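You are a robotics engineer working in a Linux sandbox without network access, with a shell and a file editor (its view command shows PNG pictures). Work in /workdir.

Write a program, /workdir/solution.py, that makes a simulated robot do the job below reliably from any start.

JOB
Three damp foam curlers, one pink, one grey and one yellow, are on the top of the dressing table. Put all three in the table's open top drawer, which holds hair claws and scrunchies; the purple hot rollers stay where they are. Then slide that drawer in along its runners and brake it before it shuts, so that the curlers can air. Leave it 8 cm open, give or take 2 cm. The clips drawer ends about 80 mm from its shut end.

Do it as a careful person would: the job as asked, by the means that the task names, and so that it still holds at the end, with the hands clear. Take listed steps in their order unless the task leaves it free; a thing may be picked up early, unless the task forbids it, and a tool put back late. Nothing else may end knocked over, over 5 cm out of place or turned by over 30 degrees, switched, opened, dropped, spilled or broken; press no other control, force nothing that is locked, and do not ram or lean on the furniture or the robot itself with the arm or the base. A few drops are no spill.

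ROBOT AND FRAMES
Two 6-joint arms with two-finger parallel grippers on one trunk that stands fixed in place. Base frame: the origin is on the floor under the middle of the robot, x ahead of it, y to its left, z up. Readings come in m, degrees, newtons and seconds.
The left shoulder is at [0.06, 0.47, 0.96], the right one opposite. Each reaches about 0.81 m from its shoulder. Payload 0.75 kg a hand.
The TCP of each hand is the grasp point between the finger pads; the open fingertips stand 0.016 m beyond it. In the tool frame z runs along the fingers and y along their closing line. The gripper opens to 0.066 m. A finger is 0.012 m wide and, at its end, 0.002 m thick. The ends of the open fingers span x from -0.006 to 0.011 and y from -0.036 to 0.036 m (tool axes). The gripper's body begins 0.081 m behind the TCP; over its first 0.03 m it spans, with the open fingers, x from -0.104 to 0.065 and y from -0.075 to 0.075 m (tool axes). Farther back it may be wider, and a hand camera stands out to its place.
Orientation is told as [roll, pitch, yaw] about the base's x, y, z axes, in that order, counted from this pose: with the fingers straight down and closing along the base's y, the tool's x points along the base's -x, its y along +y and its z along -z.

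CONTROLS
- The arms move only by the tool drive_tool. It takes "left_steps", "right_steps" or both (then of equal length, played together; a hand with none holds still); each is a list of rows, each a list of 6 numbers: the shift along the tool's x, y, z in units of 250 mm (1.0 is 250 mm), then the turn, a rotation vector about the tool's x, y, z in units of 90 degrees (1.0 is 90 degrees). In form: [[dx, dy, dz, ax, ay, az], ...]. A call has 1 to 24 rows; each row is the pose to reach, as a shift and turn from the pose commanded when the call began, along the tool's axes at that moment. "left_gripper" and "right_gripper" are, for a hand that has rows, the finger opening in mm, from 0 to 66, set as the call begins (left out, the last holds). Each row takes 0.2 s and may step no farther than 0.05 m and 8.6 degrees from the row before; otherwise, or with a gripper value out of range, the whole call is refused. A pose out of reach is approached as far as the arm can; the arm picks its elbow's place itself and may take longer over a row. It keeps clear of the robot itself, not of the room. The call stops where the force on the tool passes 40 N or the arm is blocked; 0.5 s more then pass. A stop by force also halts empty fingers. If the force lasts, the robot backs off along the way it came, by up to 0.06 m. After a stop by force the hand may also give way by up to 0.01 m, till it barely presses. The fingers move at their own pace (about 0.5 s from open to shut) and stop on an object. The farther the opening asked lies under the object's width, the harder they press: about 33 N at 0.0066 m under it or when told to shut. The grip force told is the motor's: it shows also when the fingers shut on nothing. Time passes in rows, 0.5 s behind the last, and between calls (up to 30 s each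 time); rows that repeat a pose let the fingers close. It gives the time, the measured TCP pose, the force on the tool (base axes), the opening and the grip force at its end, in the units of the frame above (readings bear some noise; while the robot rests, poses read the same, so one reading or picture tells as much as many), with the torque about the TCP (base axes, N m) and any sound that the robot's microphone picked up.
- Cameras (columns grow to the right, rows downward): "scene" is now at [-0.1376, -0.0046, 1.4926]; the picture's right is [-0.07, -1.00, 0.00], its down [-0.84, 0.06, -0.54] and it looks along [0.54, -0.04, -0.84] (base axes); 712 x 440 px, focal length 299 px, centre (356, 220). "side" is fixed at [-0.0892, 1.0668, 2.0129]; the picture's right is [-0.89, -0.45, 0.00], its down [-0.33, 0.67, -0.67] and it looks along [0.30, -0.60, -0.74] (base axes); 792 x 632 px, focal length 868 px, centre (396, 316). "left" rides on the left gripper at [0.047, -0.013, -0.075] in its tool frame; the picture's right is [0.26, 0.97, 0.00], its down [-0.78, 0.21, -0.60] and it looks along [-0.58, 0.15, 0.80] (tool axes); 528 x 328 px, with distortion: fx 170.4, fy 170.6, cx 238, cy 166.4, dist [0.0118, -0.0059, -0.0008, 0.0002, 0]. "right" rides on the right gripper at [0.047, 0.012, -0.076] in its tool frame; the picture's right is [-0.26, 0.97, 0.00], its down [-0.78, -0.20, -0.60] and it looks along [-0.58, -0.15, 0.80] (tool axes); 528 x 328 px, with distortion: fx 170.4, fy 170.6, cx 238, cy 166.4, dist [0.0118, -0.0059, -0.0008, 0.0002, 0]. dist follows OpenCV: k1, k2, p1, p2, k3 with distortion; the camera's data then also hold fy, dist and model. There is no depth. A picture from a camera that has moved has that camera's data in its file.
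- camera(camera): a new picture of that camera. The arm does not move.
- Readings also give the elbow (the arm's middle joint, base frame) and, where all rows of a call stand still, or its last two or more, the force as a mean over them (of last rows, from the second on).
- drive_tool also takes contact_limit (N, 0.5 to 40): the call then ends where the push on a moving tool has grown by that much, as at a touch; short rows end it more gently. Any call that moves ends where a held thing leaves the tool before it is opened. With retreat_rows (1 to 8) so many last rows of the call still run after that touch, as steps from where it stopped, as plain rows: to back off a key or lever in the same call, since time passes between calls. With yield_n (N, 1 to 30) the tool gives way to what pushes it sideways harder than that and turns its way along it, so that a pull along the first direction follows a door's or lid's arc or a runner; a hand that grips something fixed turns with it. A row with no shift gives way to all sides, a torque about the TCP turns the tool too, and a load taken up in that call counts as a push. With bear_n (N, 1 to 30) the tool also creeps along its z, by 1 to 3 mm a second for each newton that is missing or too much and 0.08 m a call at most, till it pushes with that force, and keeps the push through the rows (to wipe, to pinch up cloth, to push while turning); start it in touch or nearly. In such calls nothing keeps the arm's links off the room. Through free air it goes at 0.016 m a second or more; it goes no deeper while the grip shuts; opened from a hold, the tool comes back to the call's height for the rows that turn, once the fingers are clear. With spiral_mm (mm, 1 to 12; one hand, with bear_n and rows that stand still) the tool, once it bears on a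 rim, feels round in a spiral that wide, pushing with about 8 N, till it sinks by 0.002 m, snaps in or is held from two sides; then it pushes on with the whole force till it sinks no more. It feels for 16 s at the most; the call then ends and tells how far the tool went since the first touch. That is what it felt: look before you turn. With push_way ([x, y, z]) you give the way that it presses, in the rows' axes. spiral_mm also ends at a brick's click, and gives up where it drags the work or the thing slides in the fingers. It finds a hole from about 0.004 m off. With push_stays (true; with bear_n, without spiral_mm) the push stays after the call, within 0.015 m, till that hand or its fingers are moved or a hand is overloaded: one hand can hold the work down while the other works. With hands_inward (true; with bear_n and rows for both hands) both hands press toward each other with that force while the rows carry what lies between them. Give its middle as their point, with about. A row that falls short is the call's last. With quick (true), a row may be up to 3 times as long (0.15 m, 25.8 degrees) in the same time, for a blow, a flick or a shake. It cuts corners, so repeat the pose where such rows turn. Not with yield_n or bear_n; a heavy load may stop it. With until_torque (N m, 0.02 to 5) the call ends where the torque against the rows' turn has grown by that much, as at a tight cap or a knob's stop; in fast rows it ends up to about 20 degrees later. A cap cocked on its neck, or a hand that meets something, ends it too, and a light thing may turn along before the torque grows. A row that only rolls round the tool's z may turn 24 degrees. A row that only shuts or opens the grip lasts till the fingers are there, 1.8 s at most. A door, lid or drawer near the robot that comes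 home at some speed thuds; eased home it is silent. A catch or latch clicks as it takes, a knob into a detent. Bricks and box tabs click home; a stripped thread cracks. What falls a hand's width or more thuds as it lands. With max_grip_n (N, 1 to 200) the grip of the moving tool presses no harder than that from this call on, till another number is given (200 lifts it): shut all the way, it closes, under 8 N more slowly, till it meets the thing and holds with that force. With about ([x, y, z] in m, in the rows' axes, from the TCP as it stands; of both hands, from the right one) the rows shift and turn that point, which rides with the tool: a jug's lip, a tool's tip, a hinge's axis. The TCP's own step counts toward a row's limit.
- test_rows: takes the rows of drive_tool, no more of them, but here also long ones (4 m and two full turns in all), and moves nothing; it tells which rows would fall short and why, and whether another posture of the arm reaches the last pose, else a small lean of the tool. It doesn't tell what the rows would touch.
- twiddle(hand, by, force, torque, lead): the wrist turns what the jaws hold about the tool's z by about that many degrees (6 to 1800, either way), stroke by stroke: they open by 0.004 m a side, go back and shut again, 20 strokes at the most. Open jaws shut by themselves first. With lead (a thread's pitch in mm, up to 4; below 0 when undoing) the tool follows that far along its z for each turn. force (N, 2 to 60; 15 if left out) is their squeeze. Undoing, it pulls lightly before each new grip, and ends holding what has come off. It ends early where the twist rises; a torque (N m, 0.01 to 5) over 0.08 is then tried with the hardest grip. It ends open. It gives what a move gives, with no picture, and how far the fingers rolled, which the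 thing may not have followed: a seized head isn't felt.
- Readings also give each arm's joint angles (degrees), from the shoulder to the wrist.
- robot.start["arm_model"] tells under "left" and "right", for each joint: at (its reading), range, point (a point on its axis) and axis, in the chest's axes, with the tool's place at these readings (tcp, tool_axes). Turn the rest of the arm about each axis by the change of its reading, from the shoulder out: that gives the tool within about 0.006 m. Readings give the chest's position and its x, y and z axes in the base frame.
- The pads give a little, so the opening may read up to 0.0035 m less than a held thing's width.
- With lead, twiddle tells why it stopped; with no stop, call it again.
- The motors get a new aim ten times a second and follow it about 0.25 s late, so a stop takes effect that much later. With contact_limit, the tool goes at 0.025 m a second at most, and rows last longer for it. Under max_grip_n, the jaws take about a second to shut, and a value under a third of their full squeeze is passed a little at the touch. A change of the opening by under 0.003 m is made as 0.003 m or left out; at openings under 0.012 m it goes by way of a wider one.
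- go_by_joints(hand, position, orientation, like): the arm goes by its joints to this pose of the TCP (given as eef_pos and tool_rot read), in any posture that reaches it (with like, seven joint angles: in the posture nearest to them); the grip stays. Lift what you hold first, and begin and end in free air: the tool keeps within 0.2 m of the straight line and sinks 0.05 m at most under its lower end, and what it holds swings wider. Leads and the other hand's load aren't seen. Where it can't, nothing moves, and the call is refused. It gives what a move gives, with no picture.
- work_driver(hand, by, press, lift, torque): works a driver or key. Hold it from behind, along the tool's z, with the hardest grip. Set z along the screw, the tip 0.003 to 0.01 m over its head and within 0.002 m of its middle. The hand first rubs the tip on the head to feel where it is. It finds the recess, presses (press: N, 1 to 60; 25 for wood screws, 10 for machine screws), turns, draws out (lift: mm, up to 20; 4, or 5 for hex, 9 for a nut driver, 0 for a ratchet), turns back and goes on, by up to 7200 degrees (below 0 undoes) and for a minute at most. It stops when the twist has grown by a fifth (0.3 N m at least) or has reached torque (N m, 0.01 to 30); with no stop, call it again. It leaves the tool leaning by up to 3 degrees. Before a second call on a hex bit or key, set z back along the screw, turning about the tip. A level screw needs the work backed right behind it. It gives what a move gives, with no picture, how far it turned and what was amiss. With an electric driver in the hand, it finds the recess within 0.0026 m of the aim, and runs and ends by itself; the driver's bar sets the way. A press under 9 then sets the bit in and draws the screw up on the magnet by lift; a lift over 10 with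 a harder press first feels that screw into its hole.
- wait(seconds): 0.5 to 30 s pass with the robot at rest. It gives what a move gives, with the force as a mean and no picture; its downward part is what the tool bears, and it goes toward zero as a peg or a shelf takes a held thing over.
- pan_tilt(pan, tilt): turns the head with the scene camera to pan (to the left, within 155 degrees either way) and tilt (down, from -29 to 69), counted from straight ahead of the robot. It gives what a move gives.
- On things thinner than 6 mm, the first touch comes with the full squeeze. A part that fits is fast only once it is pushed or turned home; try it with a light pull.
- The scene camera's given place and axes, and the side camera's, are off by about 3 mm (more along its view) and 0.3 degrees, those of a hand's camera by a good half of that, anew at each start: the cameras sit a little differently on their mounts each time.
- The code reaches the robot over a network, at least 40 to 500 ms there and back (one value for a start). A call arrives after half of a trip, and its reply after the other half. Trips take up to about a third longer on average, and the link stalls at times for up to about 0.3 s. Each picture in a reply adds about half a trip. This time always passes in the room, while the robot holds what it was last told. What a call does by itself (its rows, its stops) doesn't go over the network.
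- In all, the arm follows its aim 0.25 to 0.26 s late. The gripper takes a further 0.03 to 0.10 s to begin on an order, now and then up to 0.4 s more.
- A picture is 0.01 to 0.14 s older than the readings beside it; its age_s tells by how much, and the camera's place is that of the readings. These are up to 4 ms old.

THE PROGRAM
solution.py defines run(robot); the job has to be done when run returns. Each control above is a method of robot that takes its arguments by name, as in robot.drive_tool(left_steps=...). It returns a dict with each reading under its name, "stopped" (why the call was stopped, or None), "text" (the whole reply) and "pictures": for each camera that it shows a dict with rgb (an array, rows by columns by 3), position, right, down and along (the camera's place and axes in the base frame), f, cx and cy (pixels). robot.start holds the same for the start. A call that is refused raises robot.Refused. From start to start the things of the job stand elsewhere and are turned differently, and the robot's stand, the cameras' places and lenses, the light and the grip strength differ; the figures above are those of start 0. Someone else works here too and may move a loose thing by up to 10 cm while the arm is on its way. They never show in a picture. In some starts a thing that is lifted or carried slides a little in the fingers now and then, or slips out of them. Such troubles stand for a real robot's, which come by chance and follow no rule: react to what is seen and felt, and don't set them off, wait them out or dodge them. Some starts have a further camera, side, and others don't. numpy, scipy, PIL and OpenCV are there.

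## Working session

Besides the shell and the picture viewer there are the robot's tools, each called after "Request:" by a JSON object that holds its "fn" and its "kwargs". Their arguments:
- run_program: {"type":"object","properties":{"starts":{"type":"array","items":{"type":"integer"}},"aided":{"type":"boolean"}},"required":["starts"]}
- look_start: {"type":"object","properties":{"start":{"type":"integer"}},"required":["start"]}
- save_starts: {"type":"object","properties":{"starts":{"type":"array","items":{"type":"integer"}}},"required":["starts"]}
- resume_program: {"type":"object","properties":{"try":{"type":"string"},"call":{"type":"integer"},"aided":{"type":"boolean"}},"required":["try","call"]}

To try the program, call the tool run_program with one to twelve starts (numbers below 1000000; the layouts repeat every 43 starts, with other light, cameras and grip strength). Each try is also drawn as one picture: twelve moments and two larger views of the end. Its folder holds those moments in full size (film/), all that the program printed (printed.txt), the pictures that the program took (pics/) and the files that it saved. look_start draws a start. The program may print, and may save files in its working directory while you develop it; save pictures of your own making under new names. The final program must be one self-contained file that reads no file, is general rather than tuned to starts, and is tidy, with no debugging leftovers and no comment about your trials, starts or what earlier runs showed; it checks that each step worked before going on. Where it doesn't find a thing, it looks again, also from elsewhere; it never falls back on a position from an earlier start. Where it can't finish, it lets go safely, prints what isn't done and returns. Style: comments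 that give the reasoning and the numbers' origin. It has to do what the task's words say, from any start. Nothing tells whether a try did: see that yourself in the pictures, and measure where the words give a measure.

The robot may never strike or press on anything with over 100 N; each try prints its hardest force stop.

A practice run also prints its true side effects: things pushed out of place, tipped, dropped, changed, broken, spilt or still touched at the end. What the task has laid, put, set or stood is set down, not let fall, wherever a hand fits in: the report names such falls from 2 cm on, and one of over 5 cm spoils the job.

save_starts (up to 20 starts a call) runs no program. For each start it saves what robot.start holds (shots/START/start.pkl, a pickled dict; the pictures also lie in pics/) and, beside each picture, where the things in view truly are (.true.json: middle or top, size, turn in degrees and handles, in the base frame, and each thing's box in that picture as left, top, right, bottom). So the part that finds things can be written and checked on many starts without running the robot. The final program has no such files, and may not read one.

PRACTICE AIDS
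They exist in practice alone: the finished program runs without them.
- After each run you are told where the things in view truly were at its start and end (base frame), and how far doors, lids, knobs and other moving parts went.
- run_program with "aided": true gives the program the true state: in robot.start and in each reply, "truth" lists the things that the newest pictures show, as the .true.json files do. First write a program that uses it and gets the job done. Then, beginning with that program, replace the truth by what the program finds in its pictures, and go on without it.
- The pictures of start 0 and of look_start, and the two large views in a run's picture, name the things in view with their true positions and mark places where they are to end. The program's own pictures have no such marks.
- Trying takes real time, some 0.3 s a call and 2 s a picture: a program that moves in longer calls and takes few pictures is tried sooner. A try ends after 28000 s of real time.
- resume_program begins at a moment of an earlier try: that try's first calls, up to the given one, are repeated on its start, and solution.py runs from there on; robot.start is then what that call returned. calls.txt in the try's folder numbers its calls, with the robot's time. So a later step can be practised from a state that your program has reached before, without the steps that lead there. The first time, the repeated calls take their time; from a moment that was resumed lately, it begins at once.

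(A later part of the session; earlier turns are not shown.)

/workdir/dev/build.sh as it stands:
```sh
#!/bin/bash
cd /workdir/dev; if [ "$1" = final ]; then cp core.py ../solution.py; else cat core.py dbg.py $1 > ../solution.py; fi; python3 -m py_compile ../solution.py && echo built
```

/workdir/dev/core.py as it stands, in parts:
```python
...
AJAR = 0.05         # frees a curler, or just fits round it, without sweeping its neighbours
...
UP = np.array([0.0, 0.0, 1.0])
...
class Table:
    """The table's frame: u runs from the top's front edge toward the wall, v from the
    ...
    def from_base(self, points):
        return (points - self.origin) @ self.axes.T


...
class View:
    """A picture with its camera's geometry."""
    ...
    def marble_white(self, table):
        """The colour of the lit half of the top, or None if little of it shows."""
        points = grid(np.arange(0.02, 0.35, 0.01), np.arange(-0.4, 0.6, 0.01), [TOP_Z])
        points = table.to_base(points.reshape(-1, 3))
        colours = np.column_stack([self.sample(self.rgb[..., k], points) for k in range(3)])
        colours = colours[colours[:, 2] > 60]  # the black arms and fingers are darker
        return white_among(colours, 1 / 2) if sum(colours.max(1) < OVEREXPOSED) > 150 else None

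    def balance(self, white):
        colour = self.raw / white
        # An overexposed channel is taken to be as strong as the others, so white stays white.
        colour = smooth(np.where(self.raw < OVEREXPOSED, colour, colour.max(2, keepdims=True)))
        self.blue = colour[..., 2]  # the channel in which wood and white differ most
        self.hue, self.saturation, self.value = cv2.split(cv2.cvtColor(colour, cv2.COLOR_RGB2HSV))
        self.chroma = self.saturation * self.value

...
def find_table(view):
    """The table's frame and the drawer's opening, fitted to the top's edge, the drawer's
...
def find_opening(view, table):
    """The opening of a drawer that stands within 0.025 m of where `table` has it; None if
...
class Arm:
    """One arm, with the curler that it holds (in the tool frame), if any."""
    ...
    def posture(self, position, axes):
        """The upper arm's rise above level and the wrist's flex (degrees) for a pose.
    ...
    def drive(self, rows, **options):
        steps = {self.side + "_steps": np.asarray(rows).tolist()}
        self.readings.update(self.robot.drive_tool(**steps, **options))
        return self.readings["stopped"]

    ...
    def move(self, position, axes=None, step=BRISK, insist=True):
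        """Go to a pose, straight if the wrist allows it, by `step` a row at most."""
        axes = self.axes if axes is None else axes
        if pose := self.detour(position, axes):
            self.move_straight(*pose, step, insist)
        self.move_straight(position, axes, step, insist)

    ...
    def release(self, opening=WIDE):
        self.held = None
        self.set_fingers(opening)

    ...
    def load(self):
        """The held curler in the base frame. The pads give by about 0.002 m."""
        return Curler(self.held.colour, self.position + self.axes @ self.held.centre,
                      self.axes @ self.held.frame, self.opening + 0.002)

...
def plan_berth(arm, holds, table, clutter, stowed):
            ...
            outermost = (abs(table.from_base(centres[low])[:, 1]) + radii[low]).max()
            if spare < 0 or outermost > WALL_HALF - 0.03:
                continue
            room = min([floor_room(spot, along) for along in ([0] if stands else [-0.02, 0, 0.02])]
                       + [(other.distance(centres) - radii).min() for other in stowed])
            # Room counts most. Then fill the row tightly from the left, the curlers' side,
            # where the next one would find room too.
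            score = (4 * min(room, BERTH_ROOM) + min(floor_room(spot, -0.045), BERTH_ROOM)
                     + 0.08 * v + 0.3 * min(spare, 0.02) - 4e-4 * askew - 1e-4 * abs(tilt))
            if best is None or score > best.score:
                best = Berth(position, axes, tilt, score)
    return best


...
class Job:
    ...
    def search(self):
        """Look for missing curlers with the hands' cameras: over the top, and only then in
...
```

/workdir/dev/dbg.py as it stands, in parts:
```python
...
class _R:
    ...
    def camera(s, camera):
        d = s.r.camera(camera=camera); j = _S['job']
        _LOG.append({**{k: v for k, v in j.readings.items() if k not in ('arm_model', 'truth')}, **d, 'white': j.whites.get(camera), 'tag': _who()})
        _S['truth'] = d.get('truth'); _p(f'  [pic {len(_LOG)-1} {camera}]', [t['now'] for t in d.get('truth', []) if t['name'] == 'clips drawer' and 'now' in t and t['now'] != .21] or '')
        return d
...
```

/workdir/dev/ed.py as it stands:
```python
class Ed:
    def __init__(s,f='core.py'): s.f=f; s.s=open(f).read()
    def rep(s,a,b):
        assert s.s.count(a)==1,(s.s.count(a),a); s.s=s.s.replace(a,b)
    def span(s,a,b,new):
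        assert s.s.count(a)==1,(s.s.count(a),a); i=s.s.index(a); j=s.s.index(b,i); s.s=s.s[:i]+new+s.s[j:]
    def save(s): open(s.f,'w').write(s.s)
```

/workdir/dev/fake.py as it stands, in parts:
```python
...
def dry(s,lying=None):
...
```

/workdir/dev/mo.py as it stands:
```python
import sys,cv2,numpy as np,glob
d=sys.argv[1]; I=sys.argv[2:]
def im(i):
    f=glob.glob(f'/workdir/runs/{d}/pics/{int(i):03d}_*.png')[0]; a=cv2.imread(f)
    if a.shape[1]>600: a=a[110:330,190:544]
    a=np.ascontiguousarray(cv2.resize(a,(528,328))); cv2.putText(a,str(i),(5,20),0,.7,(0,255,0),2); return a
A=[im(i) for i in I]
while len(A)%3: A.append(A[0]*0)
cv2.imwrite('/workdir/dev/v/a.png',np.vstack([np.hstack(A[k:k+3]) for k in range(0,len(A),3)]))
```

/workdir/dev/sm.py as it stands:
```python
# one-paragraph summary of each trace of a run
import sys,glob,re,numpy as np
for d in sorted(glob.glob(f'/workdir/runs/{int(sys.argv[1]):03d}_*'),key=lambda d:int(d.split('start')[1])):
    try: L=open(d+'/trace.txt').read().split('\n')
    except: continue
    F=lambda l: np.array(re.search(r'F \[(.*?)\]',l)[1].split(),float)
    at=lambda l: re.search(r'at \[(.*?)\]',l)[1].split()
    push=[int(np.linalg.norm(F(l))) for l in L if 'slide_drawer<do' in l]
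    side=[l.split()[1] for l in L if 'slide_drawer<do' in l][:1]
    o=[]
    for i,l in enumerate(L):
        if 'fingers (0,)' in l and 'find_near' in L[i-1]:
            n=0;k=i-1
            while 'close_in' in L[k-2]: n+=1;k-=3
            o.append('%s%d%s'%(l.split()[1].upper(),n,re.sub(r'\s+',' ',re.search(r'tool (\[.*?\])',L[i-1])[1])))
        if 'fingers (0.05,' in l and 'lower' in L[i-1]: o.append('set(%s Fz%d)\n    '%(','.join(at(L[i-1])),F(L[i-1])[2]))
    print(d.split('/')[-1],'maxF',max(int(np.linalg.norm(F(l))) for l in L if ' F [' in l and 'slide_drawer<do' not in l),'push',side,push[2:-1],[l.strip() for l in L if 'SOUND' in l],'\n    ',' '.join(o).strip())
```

View /workdir/runs/030_start87572/film.png

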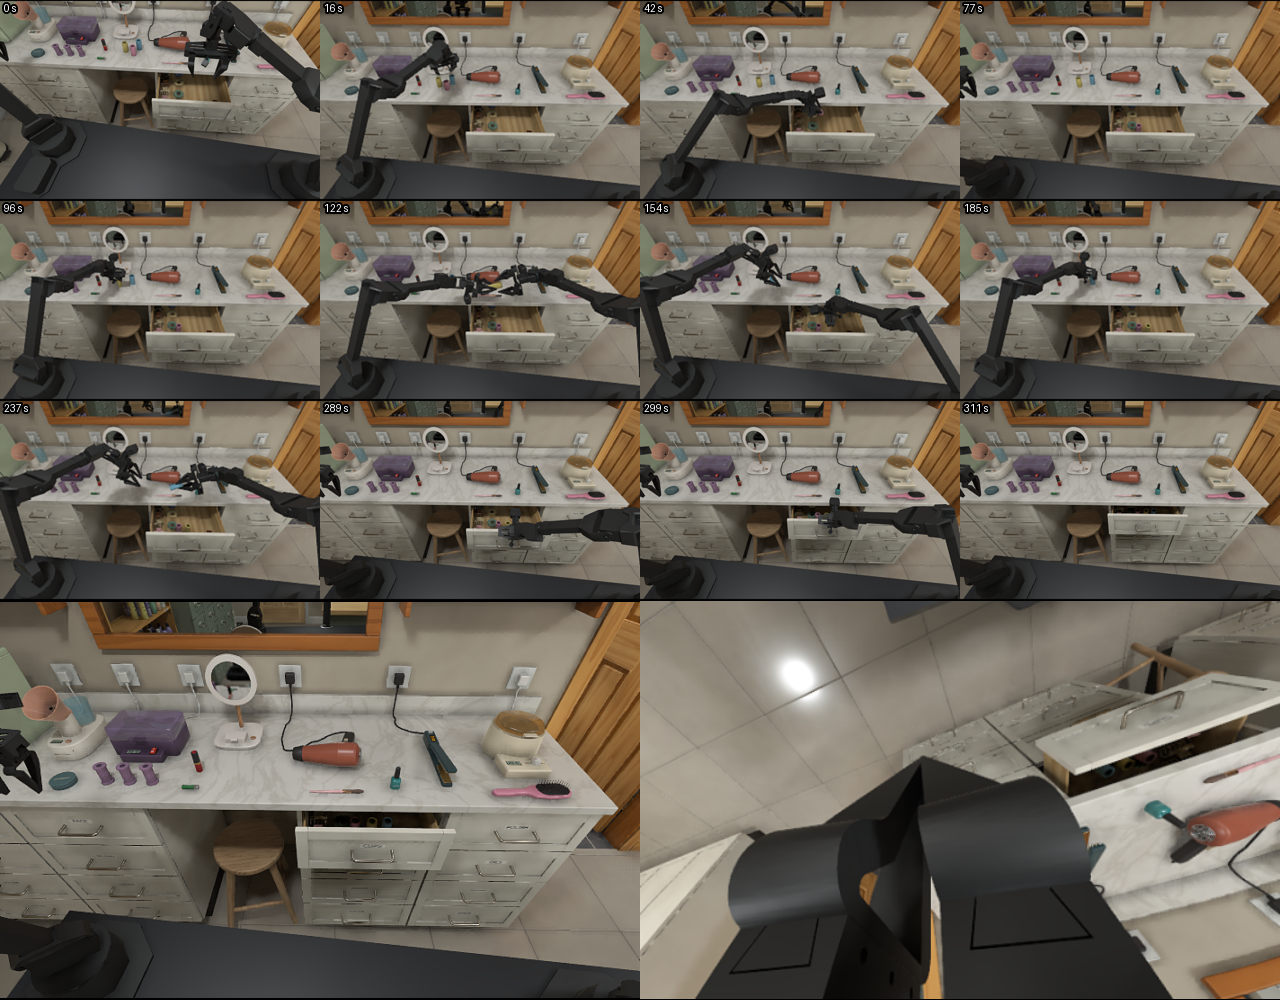

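```bash
cd /workdir/runs; ls 030_start87572/film 030_start132535/film 029_start500087/film | tr '\n' ' '; tail -n 22 030_start87572/calls.txt | tr '\n' ';'; cd ../dev; python3 mo.py 030_start399407 11 13 16 18 26 45
```

```text
029_start500087/film: 00_0s.png 01_31s.png 02_56s.png 03_95s.png 04_139s.png 05_177s.png 06_239s.png 07_299s.png 08_334s.png 09_352s.png 10_356s.png 11_367s.png  030_start132535/film: 00_0s.png 01_19s.png 02_44s.png 03_72s.png 04_95s.png 05_123s.png 06_155s.png 07_202s.png 08_243s.png 09_277s.png 10_290s.png 11_304s.png  030_start87572/film: 00_0s.png 01_16s.png 02_42s.png 03_77s.png 04_96s.png 05_122s.png 06_154s.png 07_185s.png 08_237s.png 09_289s.png 10_299s.png 11_311s.png 152 284.2 s drive_tool;153 286.3 s drive_tool;154 286.5 s camera;155 288.6 s drive_tool;156 288.8 s camera;157 290.7 s drive_tool;158 290.9 s camera;159 292.9 s drive_tool;160 293.1 s camera;161 294.8 s drive_tool;162 296.7 s drive_tool;163 296.9 s camera;164 298.9 s drive_tool;165 299.0 s camera;166 301.0 s drive_tool;167 301.2 s camera;168 303.0 s drive_tool;169 303.2 s camera;170 305.0 s drive_tool;171 306.6 s drive_tool;172 311.1 s drive_tool;173 311.3 s camera;
```

```bash
cd /workdir/dev && cat > h18.py <<'EOF'
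import sys; from common import *; from core import *
def pic(f): p=json.load(open(f[:-4]+'.json')); p['rgb']=cv2.imread(f)[...,::-1]; return p
for d,tr in (('030_start87572',91.1),('029_start500087',86.2),('029_start500007',83.3),('030_start290225',84),('030_start132535',80.2)):
    F=sorted(glob.glob(f'/workdir/runs/{d}/pics/*_scene.png'))
    t=find_table(View(pic(F[0]))); v=View(pic(F[1])); w=v.marble_white(t); v.balance(w); t=find_table(v); o=[]; first=t.opening
    for f in F[-5:]:
        t.opening=.092; x=find_opening(View(pic(f),w),t); o.append(x and float(round(x*1000,1)))
    print(d,'first %.1f'%(first*1000),'last five',o,'reported true',tr)
EOF
python3 h18.py
```

```text
030_start87572 first 211.7 last five [None, None, 90.5, 82.0, 82.5] reported true 91.1
029_start500087 first 210.2 last five [87.5, 87.5, 85.5, 80.5, 80.0] reported true 86.2
029_start500007 first 208.6 last five [87.5, 87.5, 88.0, 82.5, 82.5] reported true 83.3
030_start290225 first 208.7 last five [84.8, 85.0, 85.0, None, 81.5] reported true 84
030_start132535 first 208.5 last five [None, None, None, 79.5, 79.5] reported true 80.2
```

View /workdir/dev/v/a.png

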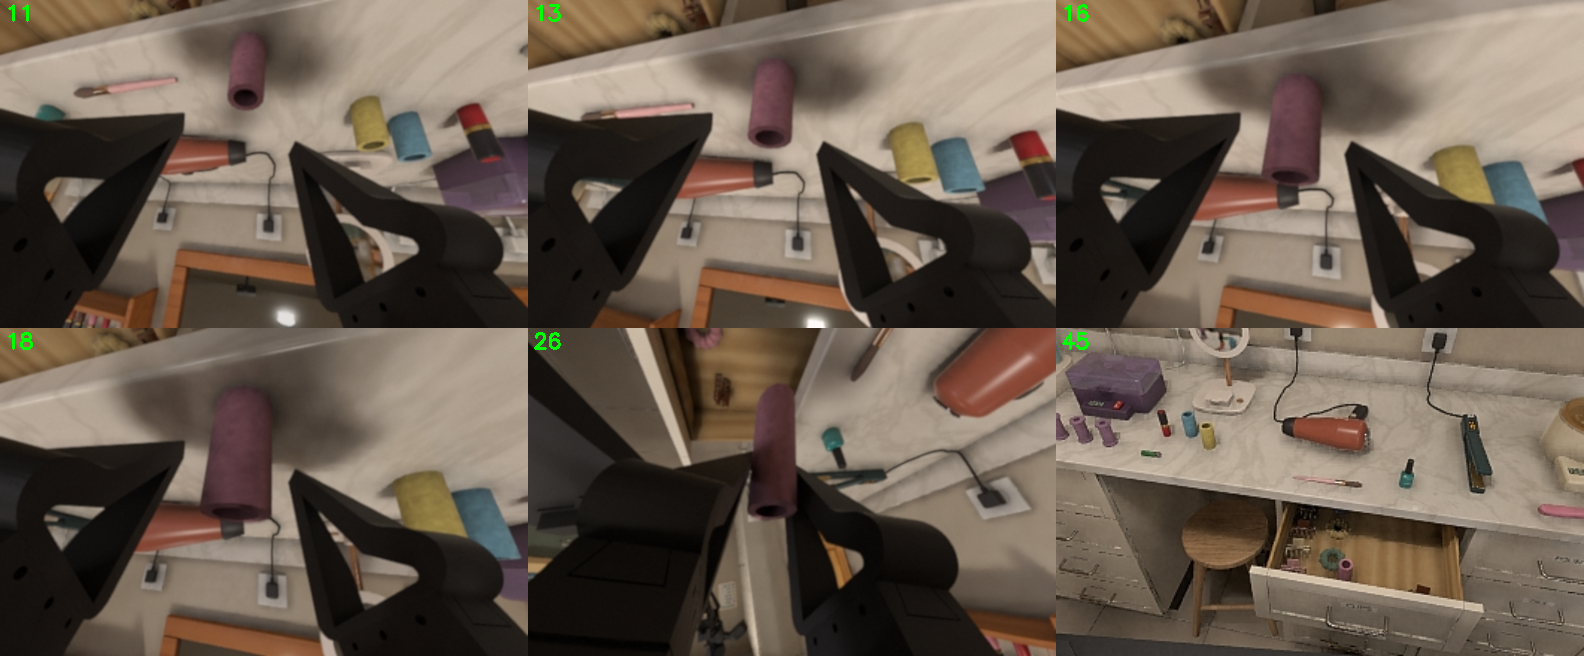

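```bash
cd /workdir/dev && cat core.py > ../solution.py && cat >> ../solution.py <<'EOF'


def run(robot):
    np.set_printoptions(precision=1, suppress=True)
    j = Job(robot); a = j.arms[0]; t = Table(0.5105, -0.1004, -7, .21)
    def show(tag): r = j.readings; print(tag, t.from_base(a.position) * 1000, 'span %.3f' % a.span, 'F', r['left_ft_force'], 'q', np.int32(r['left_joint angles']), a.opening, (r.get('stopped') or '')[:40])
    show('start'); p, ax = a.position, a.axes
    for k in range(1, 9):
        a.drive([[*(0.009 * UP @ a.axes / .25), 0, 0, 0]]); show(k)
EOF
```

```text
(no output)
```

Request:
{"fn": "resume_program", "kwargs": {"try": "030_start399407", "call": 32}}

```text
start 399407: the program ran to its end; ended at 60 s after 8 calls; force stops 1, the hardest at 40 N; side effects: none; picture: runs/031_start399407/film.png
truly, at the start (base frame, m): foam curler middle [0.57, 0.179, 0.891], turned -83.0 degrees; clips drawer top [0.565, -0.107, 0.665], turned -97.0 degrees; foam curler middle [0.684, 0.306, 0.891], turned 88.0 degrees; foam curler middle [0.729, 0.365, 0.891], turned 76.0 degrees; clips drawer middle [0.497, -0.098, 0.699], slid to 0.21 (shut 0.0, open 0.385); nail polish cap middle [0.577, -0.179, 0.902], turned -97.0 degrees; makeup brush middle [0.569, 0.002, 0.866], turned -97.0 degrees; nail polish bottle middle [0.577, -0.179, 0.879], turned -97.0 degrees; scrunchie middle [0.376, -0.112, 0.675], turned -93.0 degrees; scrunchie middle [0.39, -0.011, 0.675], turned -99.0 degrees; hair claw jaw middle [0.382, -0.224, 0.68], turned to -0.0 degrees (shut 0.0, open 42.0); hair claw jaw middle [0.374, 0.081, 0.68], turned to -0.0 degrees (shut 0.0, open 42.0); hair claw middle [0.392, 0.078, 0.688], turned -101.0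 degrees; hair claw middle [0.4, -0.229, 0.688], turned -105.0 degrees; hair claw jaw middle [0.432, 0.073, 0.68], turned to -0.0 degrees (shut 0.0, open 42.0); hot roller middle [0.693, 0.704, 0.891], turned -97.0 degrees
truly, at the end (base frame, m): foam curler middle [0.439, -0.053, 0.696], turned -132.0 degrees; foam curler middle [0.684, 0.306, 0.891], turned 88.0 degrees; foam curler middle [0.729, 0.365, 0.891], turned 76.0 degrees; clips drawer middle [0.497, -0.098, 0.699], slid to 0.2101 (shut 0.0, open 0.385); scrunchie middle [0.389, -0.011, 0.675], turned -99.0 degrees; scrunchie middle [0.489, -0.023, 0.675], turned -101.0 degrees; scrunchie middle [0.376, -0.112, 0.675], turned -93.0 degrees; hair claw jaw middle [0.432, 0.074, 0.68], turned to -0.0 degrees (shut 0.0, open 42.0); hair claw middle [0.45, 0.072, 0.688], turned -95.0 degrees; hair claw jaw middle [0.497, 0.065, 0.68], turned to -0.0 degrees (shut 0.0, open 42.0); hair claw middle [0.391, 0.078, 0.688], turned -101.0 degrees; hair claw jaw middle [0.374, 0.081, 0.68], turned to -0.0 degrees (shut 0.0, open 42.0); hair claw middle [0.515, 0.065, 0.688], turned -92.0 degrees; scrunchie middle [0.589, -0.035, 0.675], turned -94.0 degrees; hair claw jaw middle [0.382, -0.224, 0.68], turned to -0.0 degrees (shut 0.0, open 42.0); hair claw middle [0.399, -0.229, 0.688], turned -105.0 degrees
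truly, parts that move: clips drawer slides from 0 (shut) to 385 (open) mm: 210 at the start, 210 to 210.1 on the way, 210.1 at the end; hair claw jaw turns from 0 (shut) to 42 (open) degrees: -0 at the start, -0 to -0 on the way, -0 at the end; hair claw jaw turns from 0 (shut) to 42 (open) degrees: -0 at the start, -0 to -0 on the way, -0 at the end; hair claw jaw turns from 0 (shut) to 42 (open) degrees: -0 at the start, -0 to -0 on the way, -0 at the end; wax warmer dial turns from 0 (shut) to 180 (open) degrees: 0 at the start, 0 to 0 on the way, 0 at the end; hair claw jaw turns from 0 (shut) to 42 (open) degrees: -0 at the start, -0 to -0 on the way, -0 at the end; hair claw jaw turns from 0 (shut) to 42 (open) degrees: -0 at the start, -0 to -0 on the way, -0 at the end; hair dryer switch slides from 0 (shut) to 16 (open) mm: -0 at the start, -0 to -0 on the way, -0 at the end
start [-77.5  31.5 709.2] span 0.566 F [-10.5, 18.0, 11.8] q [ 51  65   0  53  15  35 -57] 0.0502 
1 [-77.8  32.  708.6] span 0.566 F [7.3, -5.6, 0.2] q [ 51  65   0  53  15  35 -57] 0.0502 
2 [-78.2  34.2 707.5] span 0.565 F [-2.1, 1.4, -0.8] q [ 51  65   0  53  15  36 -56] 0.0502 stopped in row 1 (left hand): the force 
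3 [-78.4  36.7 705.9] span 0.565 F [19.2, -23.1, -11.2] q [ 51  65   0  53  15  36 -55] 0.0502 
4 [-79.3  39.4 707.2] span 0.564 F [20.3, -23.4, -13.7] q [ 51  65   0  54  14  36 -55] 0.0502 
5 [-81.   39.4 715.6] span 0.562 F [18.2, -20.8, -11.7] q [ 51  63   0  54  14  37 -56] 0.0502 
6 [-81.9  39.9 725.3] span 0.560 F [17.8, -20.8, -12.5] q [ 51  62   0  55  14  37 -56] 0.0502 
7 [-81.4  39.7 734.1] span 0.560 F [16.6, -21.5, -11.8] q [ 51  61   0  56  14  38 -55] 0.0502 
8 [-82.2  40.4 740.1] span 0.560 F [9.9, -11.3, -10.3] q [ 51  60   0  56  14  39 -55] 0.0502
```

```bash
cd /workdir/dev && python3 - <<'EOF'
from ed import Ed
e=Ed()
e.rep("is within 0.57 m, and","is within 0.55 m, and"); e.rep("self.span > max(0.57,","self.span > max(0.55,"); e.save()
EOF
awk '{printf "%s:%s%s ",$1,$2,($4=="camera"?"C":"")}' ../runs/030_start247197/calls.txt | cut -c1-900
cat > probe.py <<'EOF'


def run(robot):
    np.set_printoptions(precision=1, suppress=True)
    j = Job(robot); a = j.arms[0]; t = Table(0.5, 0.25, 39, .21)
    def show(tag):
        d = robot.camera(camera='left'); T = [c for c in d['truth'] if c['name'] == 'foam curler' and c['centre'][2] < .8]
        print(tag, t.from_base(a.position) * 1000, a.opening, [(t.from_base(np.array(c['centre'])) * 1000, c['tilt']) for c in T])
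    show('start'); p, ax = a.position, a.axes
    a.release(AJAR); show('open')
    for z in (.035, .05, .07, .1):
        a.move(p + z * UP, ax, step=.012); show(z)
EOF
cat core.py probe.py > ../solution.py
```

```text
1:2.4 2:4.4 3:5.6 4:5.7C 5:7.6 6:7.7C 7:10.8 8:11.8 9:11.8C 10:14.4 11:14.5C 12:15.8 13:15.8C 14:16.9 15:16.9C 16:21.6 17:23.2 18:24.4 19:26.6 20:28.8 21:28.9C 22:30.5 23:32.3 24:33.7 25:35.0 26:36.4 27:37.8 28:39.1 29:40.5 30:41.3 31:43.1 32:45.1 33:47.4 34:51.2 35:51.3C 36:54.9 37:55.9 38:56.0C 39:57.7 40:58.8 41:58.9C 42:60.1 43:60.2C 44:61.3 45:61.3C 46:62.2 47:62.2C 48:66.9 49:68.5 50:69.7 51:72.3 52:74.5 53:74.5C 54:76.4 55:78.2 56:79.5 57:80.9 58:82.3 59:83.6 60:85.0 61:86.4 62:88.2 63:90.4 64:92.7 65:96.7 66:96.8C 67:101.3 68:102.3 69:102.3C 70:105.1 71:106.3 72:106.4C 73:107.8 74:107.9C 75:109.1 76:109.1C 77:115.1 78:116.7 79:117.8 80:122.2 81:124.5 82:124.6C 83:126.5 84:128.3 85:129.7 86:131.0 87:132.4 88:133.8 89:135.1 90:136.5 91:137.7 92:139.5 93:141.5 94:143.8 95:148.2 96:148.3C 97:152.4 98:156.6 99:157.5 100:158.9 101:160.3 102:161.6 103:163.4 104:163.5C 105:165.6 106:165.
```

Request:
{"fn": "resume_program", "kwargs": {"try": "030_start247197", "call": 30, "aided": true}}

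```text
start 247197: the program ran to its end; ended at 49 s after 11 calls; force stops 0; side effects: none; picture: runs/032_start247197/film.png
truly, at the start (base frame, m): foam curler middle [0.389, 0.568, 0.891], turned 120.0 degrees; clips drawer top [0.55, 0.286, 0.665], turned -51.0 degrees; foam curler middle [0.31, 0.722, 0.891], turned 46.0 degrees; foam curler middle [0.489, 0.621, 0.891], turned 139.0 degrees; clips drawer middle [0.497, 0.243, 0.699], slid to 0.21 (shut 0.0, open 0.385); makeup brush middle [0.475, 0.365, 0.866], turned -51.0 degrees; hair dryer middle [0.627, 0.514, 0.885], turned 118.0 degrees; nail polish cap middle [0.611, 0.245, 0.902], turned -51.0 degrees; nail polish bottle middle [0.611, 0.245, 0.879], turned -51.0 degrees; hair claw middle [0.342, 0.328, 0.688], turned -49.0 degrees; hair claw jaw middle [0.329, 0.317, 0.68], turned to -0.0 degrees (shut 0.0, open 42.0); hair claw middle [0.297, 0.291, 0.688], turned -55.0 degrees; hair claw jaw middle [0.38, 0.357, 0.68], turned to -0.0 degrees (shut 0.0, open 42.0); hair dryer switch middle [0.658, 0.47, 0.911], slid to -0.0 (shut 0.0, open 0.016); hair claw jaw middle [0.282, 0.28, 0.68], turned to -0.0 degrees (shut 0.0, open 42.0); hair claw middle [0.393, 0.37, 0.688], turned -46.0 degrees
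truly, at the end (base frame, m): foam curler middle [0.408, 0.229, 0.693], turned 88.0 degrees; clips drawer top [0.55, 0.286, 0.665], turned -51.0 degrees; foam curler middle [0.31, 0.722, 0.891], turned 46.0 degrees; foam curler middle [0.489, 0.621, 0.891], turned 139.0 degrees; clips drawer middle [0.497, 0.243, 0.699], slid to 0.21 (shut 0.0, open 0.385); scrunchie middle [0.422, 0.147, 0.675], turned -48.0 degrees; scrunchie middle [0.437, 0.29, 0.675], turned -55.0 degrees; scrunchie middle [0.359, 0.227, 0.675], turned -53.0 degrees; makeup brush middle [0.475, 0.365, 0.866], turned -51.0 degrees; nail polish bottle middle [0.611, 0.245, 0.879], turned -51.0 degrees; hair claw middle [0.342, 0.328, 0.688], turned -49.0 degrees; hair claw jaw middle [0.329, 0.317, 0.68], turned to -0.0 degrees (shut 0.0, open 42.0); hair claw middle [0.523, 0.083, 0.688], turned -59.0 degrees; hair claw jaw middle [0.508, 0.073, 0.68], turned to -0.0 degrees (shut 0.0, open 42.0); hair claw jaw middle [0.38, 0.357, 0.68], turned to -0.0 degrees (shut 0.0, open 42.0); scrunchie middle [0.515, 0.354, 0.675], turned -49.0 degrees
truly, parts that move: clips drawer slides from 0 (shut) to 385 (open) mm: 210 at the start, 210 to 210 on the way, 210 at the end; hair claw jaw turns from 0 (shut) to 42 (open) degrees: -0 at the start, -0 to -0 on the way, -0 at the end; hair claw jaw turns from 0 (shut) to 42 (open) degrees: -0 at the start, -0 to -0 on the way, -0 at the end; hair dryer switch slides from 0 (shut) to 16 (open) mm: -0 at the start, -0 to -0 on the way, -0 at the end; hair claw jaw turns from 0 (shut) to 42 (open) degrees: -0 at the start, -0 to -0 on the way, -0 at the end; makeup mirror head turns from 0 (shut) to 40 (open) degrees: 0 at the start, 0 to 0 on the way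, 0 at the end; battery cover turns from 0 (shut) to 100 (open) degrees: -0 at the start, -0 to -0 on the way, -0 at the end; mirror light key slides from 0 (shut) to 2 (open) mm: -0 at the start, -0 to -0 on the way, -0 at the end
start [-66.3   5.7 704.4] 0.0192 [(array([-66.6,  11.5, 700. ]), 23)]
open [-65.9   5.5 704.2] 0.0503 [(array([-85.5,  42.2, 693. ]), 61)]
0.035 [-66.8   7.6 726.4] 0.0503 [(array([-84.7,  41.6, 693. ]), 61)]
0.05 [-65.9   6.8 753.7] 0.0503 [(array([-84.7,  41.6, 693. ]), 61)]
0.07 [-66.5   7.2 772.7] 0.0503 [(array([-84.7,  41.6, 693. ]), 61)]
0.1 [-67.2  10.  802.3] 0.0503 [(array([-84.7,  41.6, 693. ]), 61)]
```

Request:
{"fn": "resume_program", "kwargs": {"try": "030_start247197", "call": 91, "aided": true}}

```text
start 247197: the program ran to its end; ended at 145 s after 11 calls; force stops 0; side effects: none; picture: runs/033_start247197/film.png
truly, at the start (base frame, m): foam curler middle [0.389, 0.568, 0.891], turned 120.0 degrees; clips drawer top [0.55, 0.286, 0.665], turned -51.0 degrees; foam curler middle [0.31, 0.722, 0.891], turned 46.0 degrees; foam curler middle [0.489, 0.621, 0.891], turned 139.0 degrees; clips drawer middle [0.497, 0.243, 0.699], slid to 0.21 (shut 0.0, open 0.385); makeup brush middle [0.475, 0.365, 0.866], turned -51.0 degrees; hair dryer middle [0.627, 0.514, 0.885], turned 118.0 degrees; nail polish cap middle [0.611, 0.245, 0.902], turned -51.0 degrees; nail polish bottle middle [0.611, 0.245, 0.879], turned -51.0 degrees; hair claw middle [0.342, 0.328, 0.688], turned -49.0 degrees; hair claw jaw middle [0.329, 0.317, 0.68], turned to -0.0 degrees (shut 0.0, open 42.0); hair claw middle [0.297, 0.291, 0.688], turned -55.0 degrees; hair claw jaw middle [0.38, 0.357, 0.68], turned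 to -0.0 degrees (shut 0.0, open 42.0); hair dryer switch middle [0.658, 0.47, 0.911], slid to -0.0 (shut 0.0, open 0.016); hair claw jaw middle [0.282, 0.28, 0.68], turned to -0.0 degrees (shut 0.0, open 42.0); hair claw middle [0.393, 0.37, 0.688], turned -46.0 degrees
truly, at the end (base frame, m): foam curler middle [0.408, 0.229, 0.693], turned 90.0 degrees; clips drawer top [0.55, 0.286, 0.665], turned -51.0 degrees; foam curler middle [0.513, 0.126, 0.699], turned -99.0 degrees; foam curler middle [0.47, 0.19, 0.696], turned 104.0 degrees; clips drawer middle [0.497, 0.243, 0.699], slid to 0.21 (shut 0.0, open 0.385); hair claw middle [0.523, 0.083, 0.688], turned -59.0 degrees; hair claw jaw middle [0.508, 0.073, 0.68], turned to -0.0 degrees (shut 0.0, open 42.0); scrunchie middle [0.422, 0.147, 0.675], turned -47.0 degrees; nail polish bottle middle [0.611, 0.245, 0.879], turned -51.0 degrees; nail polish cap middle [0.611, 0.245, 0.902], turned -51.0 degrees; scrunchie middle [0.437, 0.29, 0.675], turned -55.0 degrees; scrunchie middle [0.359, 0.227, 0.675], turned -53.0 degrees; makeup brush middle [0.475, 0.365, 0.866], turned -51.0 degrees; scrunchie middle [0.515, 0.354, 0.675], turned -49.0 degrees; hair claw middle [0.342, 0.328, 0.688], turned -49.0 degrees; hair claw jaw middle [0.329, 0.317, 0.68], turned to -0.0 degrees (shut 0.0, open 42.0)
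truly, parts that move: clips drawer slides from 0 (shut) to 385 (open) mm: 210 at the start, 210 to 210 on the way, 210 at the end; hair claw jaw turns from 0 (shut) to 42 (open) degrees: -0 at the start, -0 to -0 on the way, -0 at the end; hair claw jaw turns from 0 (shut) to 42 (open) degrees: -0 at the start, -0 to -0 on the way, -0 at the end; hair dryer switch slides from 0 (shut) to 16 (open) mm: -0 at the start, -0 to -0 on the way, -0 at the end; hair claw jaw turns from 0 (shut) to 42 (open) degrees: -0 at the start, -0 to -0 on the way, -0 at the end; hair claw jaw turns from 0 (shut) to 42 (open) degrees: -0 at the start, -0 to -0 on the way, -0 at the end; makeup mirror head turns from 0 (shut) to 40 (open) degrees: 0 at the start, 0 to 0 on the way, 0 at the end; battery cover turns from 0 (shut) to 100 (open) degrees: -0 at the start, -0 to -0 on the way, -0 at the end
start [ -65.9 -102.3  706.1] 0.0198 [(array([-84.7,  41.6, 693. ]), 61), (array([-67.3, -97.4, 699. ]), 27), (array([-61.1, -27.7, 696. ]), 0)]
open [ -65.7 -102.9  706.2] 0.0498 [(array([-84.7,  41.6, 693. ]), 61), (array([ -75.3, -102.5,  699. ]), 41), (array([-61.1, -27.7, 696. ]), 0)]
0.035 [-67.6 -98.7 721.5] 0.0498 [(array([-84.7,  41.6, 693. ]), 61), (array([ -73.1, -103. ,  699. ]), 38), (array([-61.1, -27.7, 696. ]), 0)]
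0.05 [ -66.6 -100.9  754.9] 0.0498 [(array([-84.7,  41.6, 693. ]), 61), (array([ -67.9, -104.5,  699. ]), 37), (array([-61.1, -27.7, 696. ]), 0)]
0.07 [ -65.7 -102.5  776.3] 0.0498 [(array([-84.7,  41.6, 693. ]), 61), (array([ -67.9, -104.5,  699. ]), 37), (array([-61.1, -27.7, 696. ]), 0)]
0.1 [ -66.3 -101.   806.1] 0.0498 [(array([-84.7,  41.6, 693. ]), 61), (array([ -67.9, -104.5,  699. ]), 37), (array([-61.1, -27.7, 696. ]), 0)]
```

```bash
cd /workdir/dev && cp core_v3.py ../solution.py && cat > h19.py <<'EOF'
import sys,types,io,contextlib
src=open('core.py').read().replace('4e-4 * askew',sys.argv[1]+' * askew'); m=types.ModuleType('core'); exec(src,m.__dict__); sys.modules['core']=m
from fake import *
R=[]
_l=Arm.lower
def low(a,p,ax):
    if a.held: R.append((cur,a.side[0],round(np.degrees(np.arccos(abs(ax[2]@a.held.axis)))),round(a.posture(p,ax)[1])))
    return _l(a,p,ax)
Arm.lower=low
for cur in list(range(40))+[500001,500002,500003]:
    b=dry(cur)
    if b: print(cur,b)
Lf=[r for r in R if r[1]=='l']; print(sys.argv[1],len(R),'left',len(Lf)); print(' '.join(f'{r[0]}:{r[2]}/{r[3]}' for r in Lf)); print('right',sorted({r[2] for r in R if r[1]=='r'}))
EOF
(python3 h19.py 4e-4 > /tmp/a.txt & python3 h19.py 8e-4 > /tmp/b.txt; wait); cat /tmp/a.txt /tmp/b.txt
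```

```text
4e-4 129 left 42
0:16/19 1:16/26 1:16/30 2:16/23 7:20/21 9:16/33 9:14/34 10:24/34 10:20/33 10:16/33 12:20/30 12:16/30 12:16/37 14:13/30 14:24/43 16:13/34 16:24/43 18:16/24 19:20/21 20:16/25 21:16/37 21:14/36 21:14/27 23:13/32 24:16/23 28:14/27 30:20/32 30:20/33 30:16/33 31:14/28 32:16/38 32:14/27 33:24/33 33:20/32 33:16/32 34:16/25 35:14/26 36:16/24 37:16/22 39:24/33 39:20/32 39:16/31
right [13, 14, 16]
8e-4 129 left 40
0:16/19 1:14/23 1:16/30 2:16/23 7:20/21 9:16/33 9:14/34 10:16/18 10:16/24 10:16/31 12:16/22 12:16/29 12:16/36 14:13/30 14:24/43 16:13/34 18:14/27 20:16/25 21:16/37 21:14/36 21:14/27 23:13/32 24:16/23 28:14/27 30:16/25 30:16/24 30:16/32 31:14/28 32:14/31 32:14/26 33:16/17 33:16/23 33:16/30 34:16/25 35:14/26 36:16/24 37:16/22 39:16/17 39:16/23 39:16/29
right [13, 14]
```

```bash
cd /workdir/dev && python3 - <<'EOF'
from ed import Ed
e=Ed(); e.rep("4e-4 * askew","8e-4 * askew"); e.save()
print([l+43*k for l,k in zip((10,33,39,30,12,14,16,23),range(14001,14100,7))])
s=open('sm.py').read().replace("and 'find_near' in L[i-1]:","and 'find_near' in L[i-1] and 'None' not in L[i-1]:").replace("""'set(%s Fz%d)\\n    '%(','.join(at(L[i-1])),F(L[i-1])[2])""","""'set(%s Fz%d %s)\\n    '%(','.join(at(L[i-1])),F(L[i-1])[2],re.search(r'q \\[.*',L[i-1])[0])""");open('sm.py','w').write(s)
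EOF
./build.sh
```

```text
[602053, 602377, 602684, 602976, 603259, 603562, 603865, 604173]
built
```

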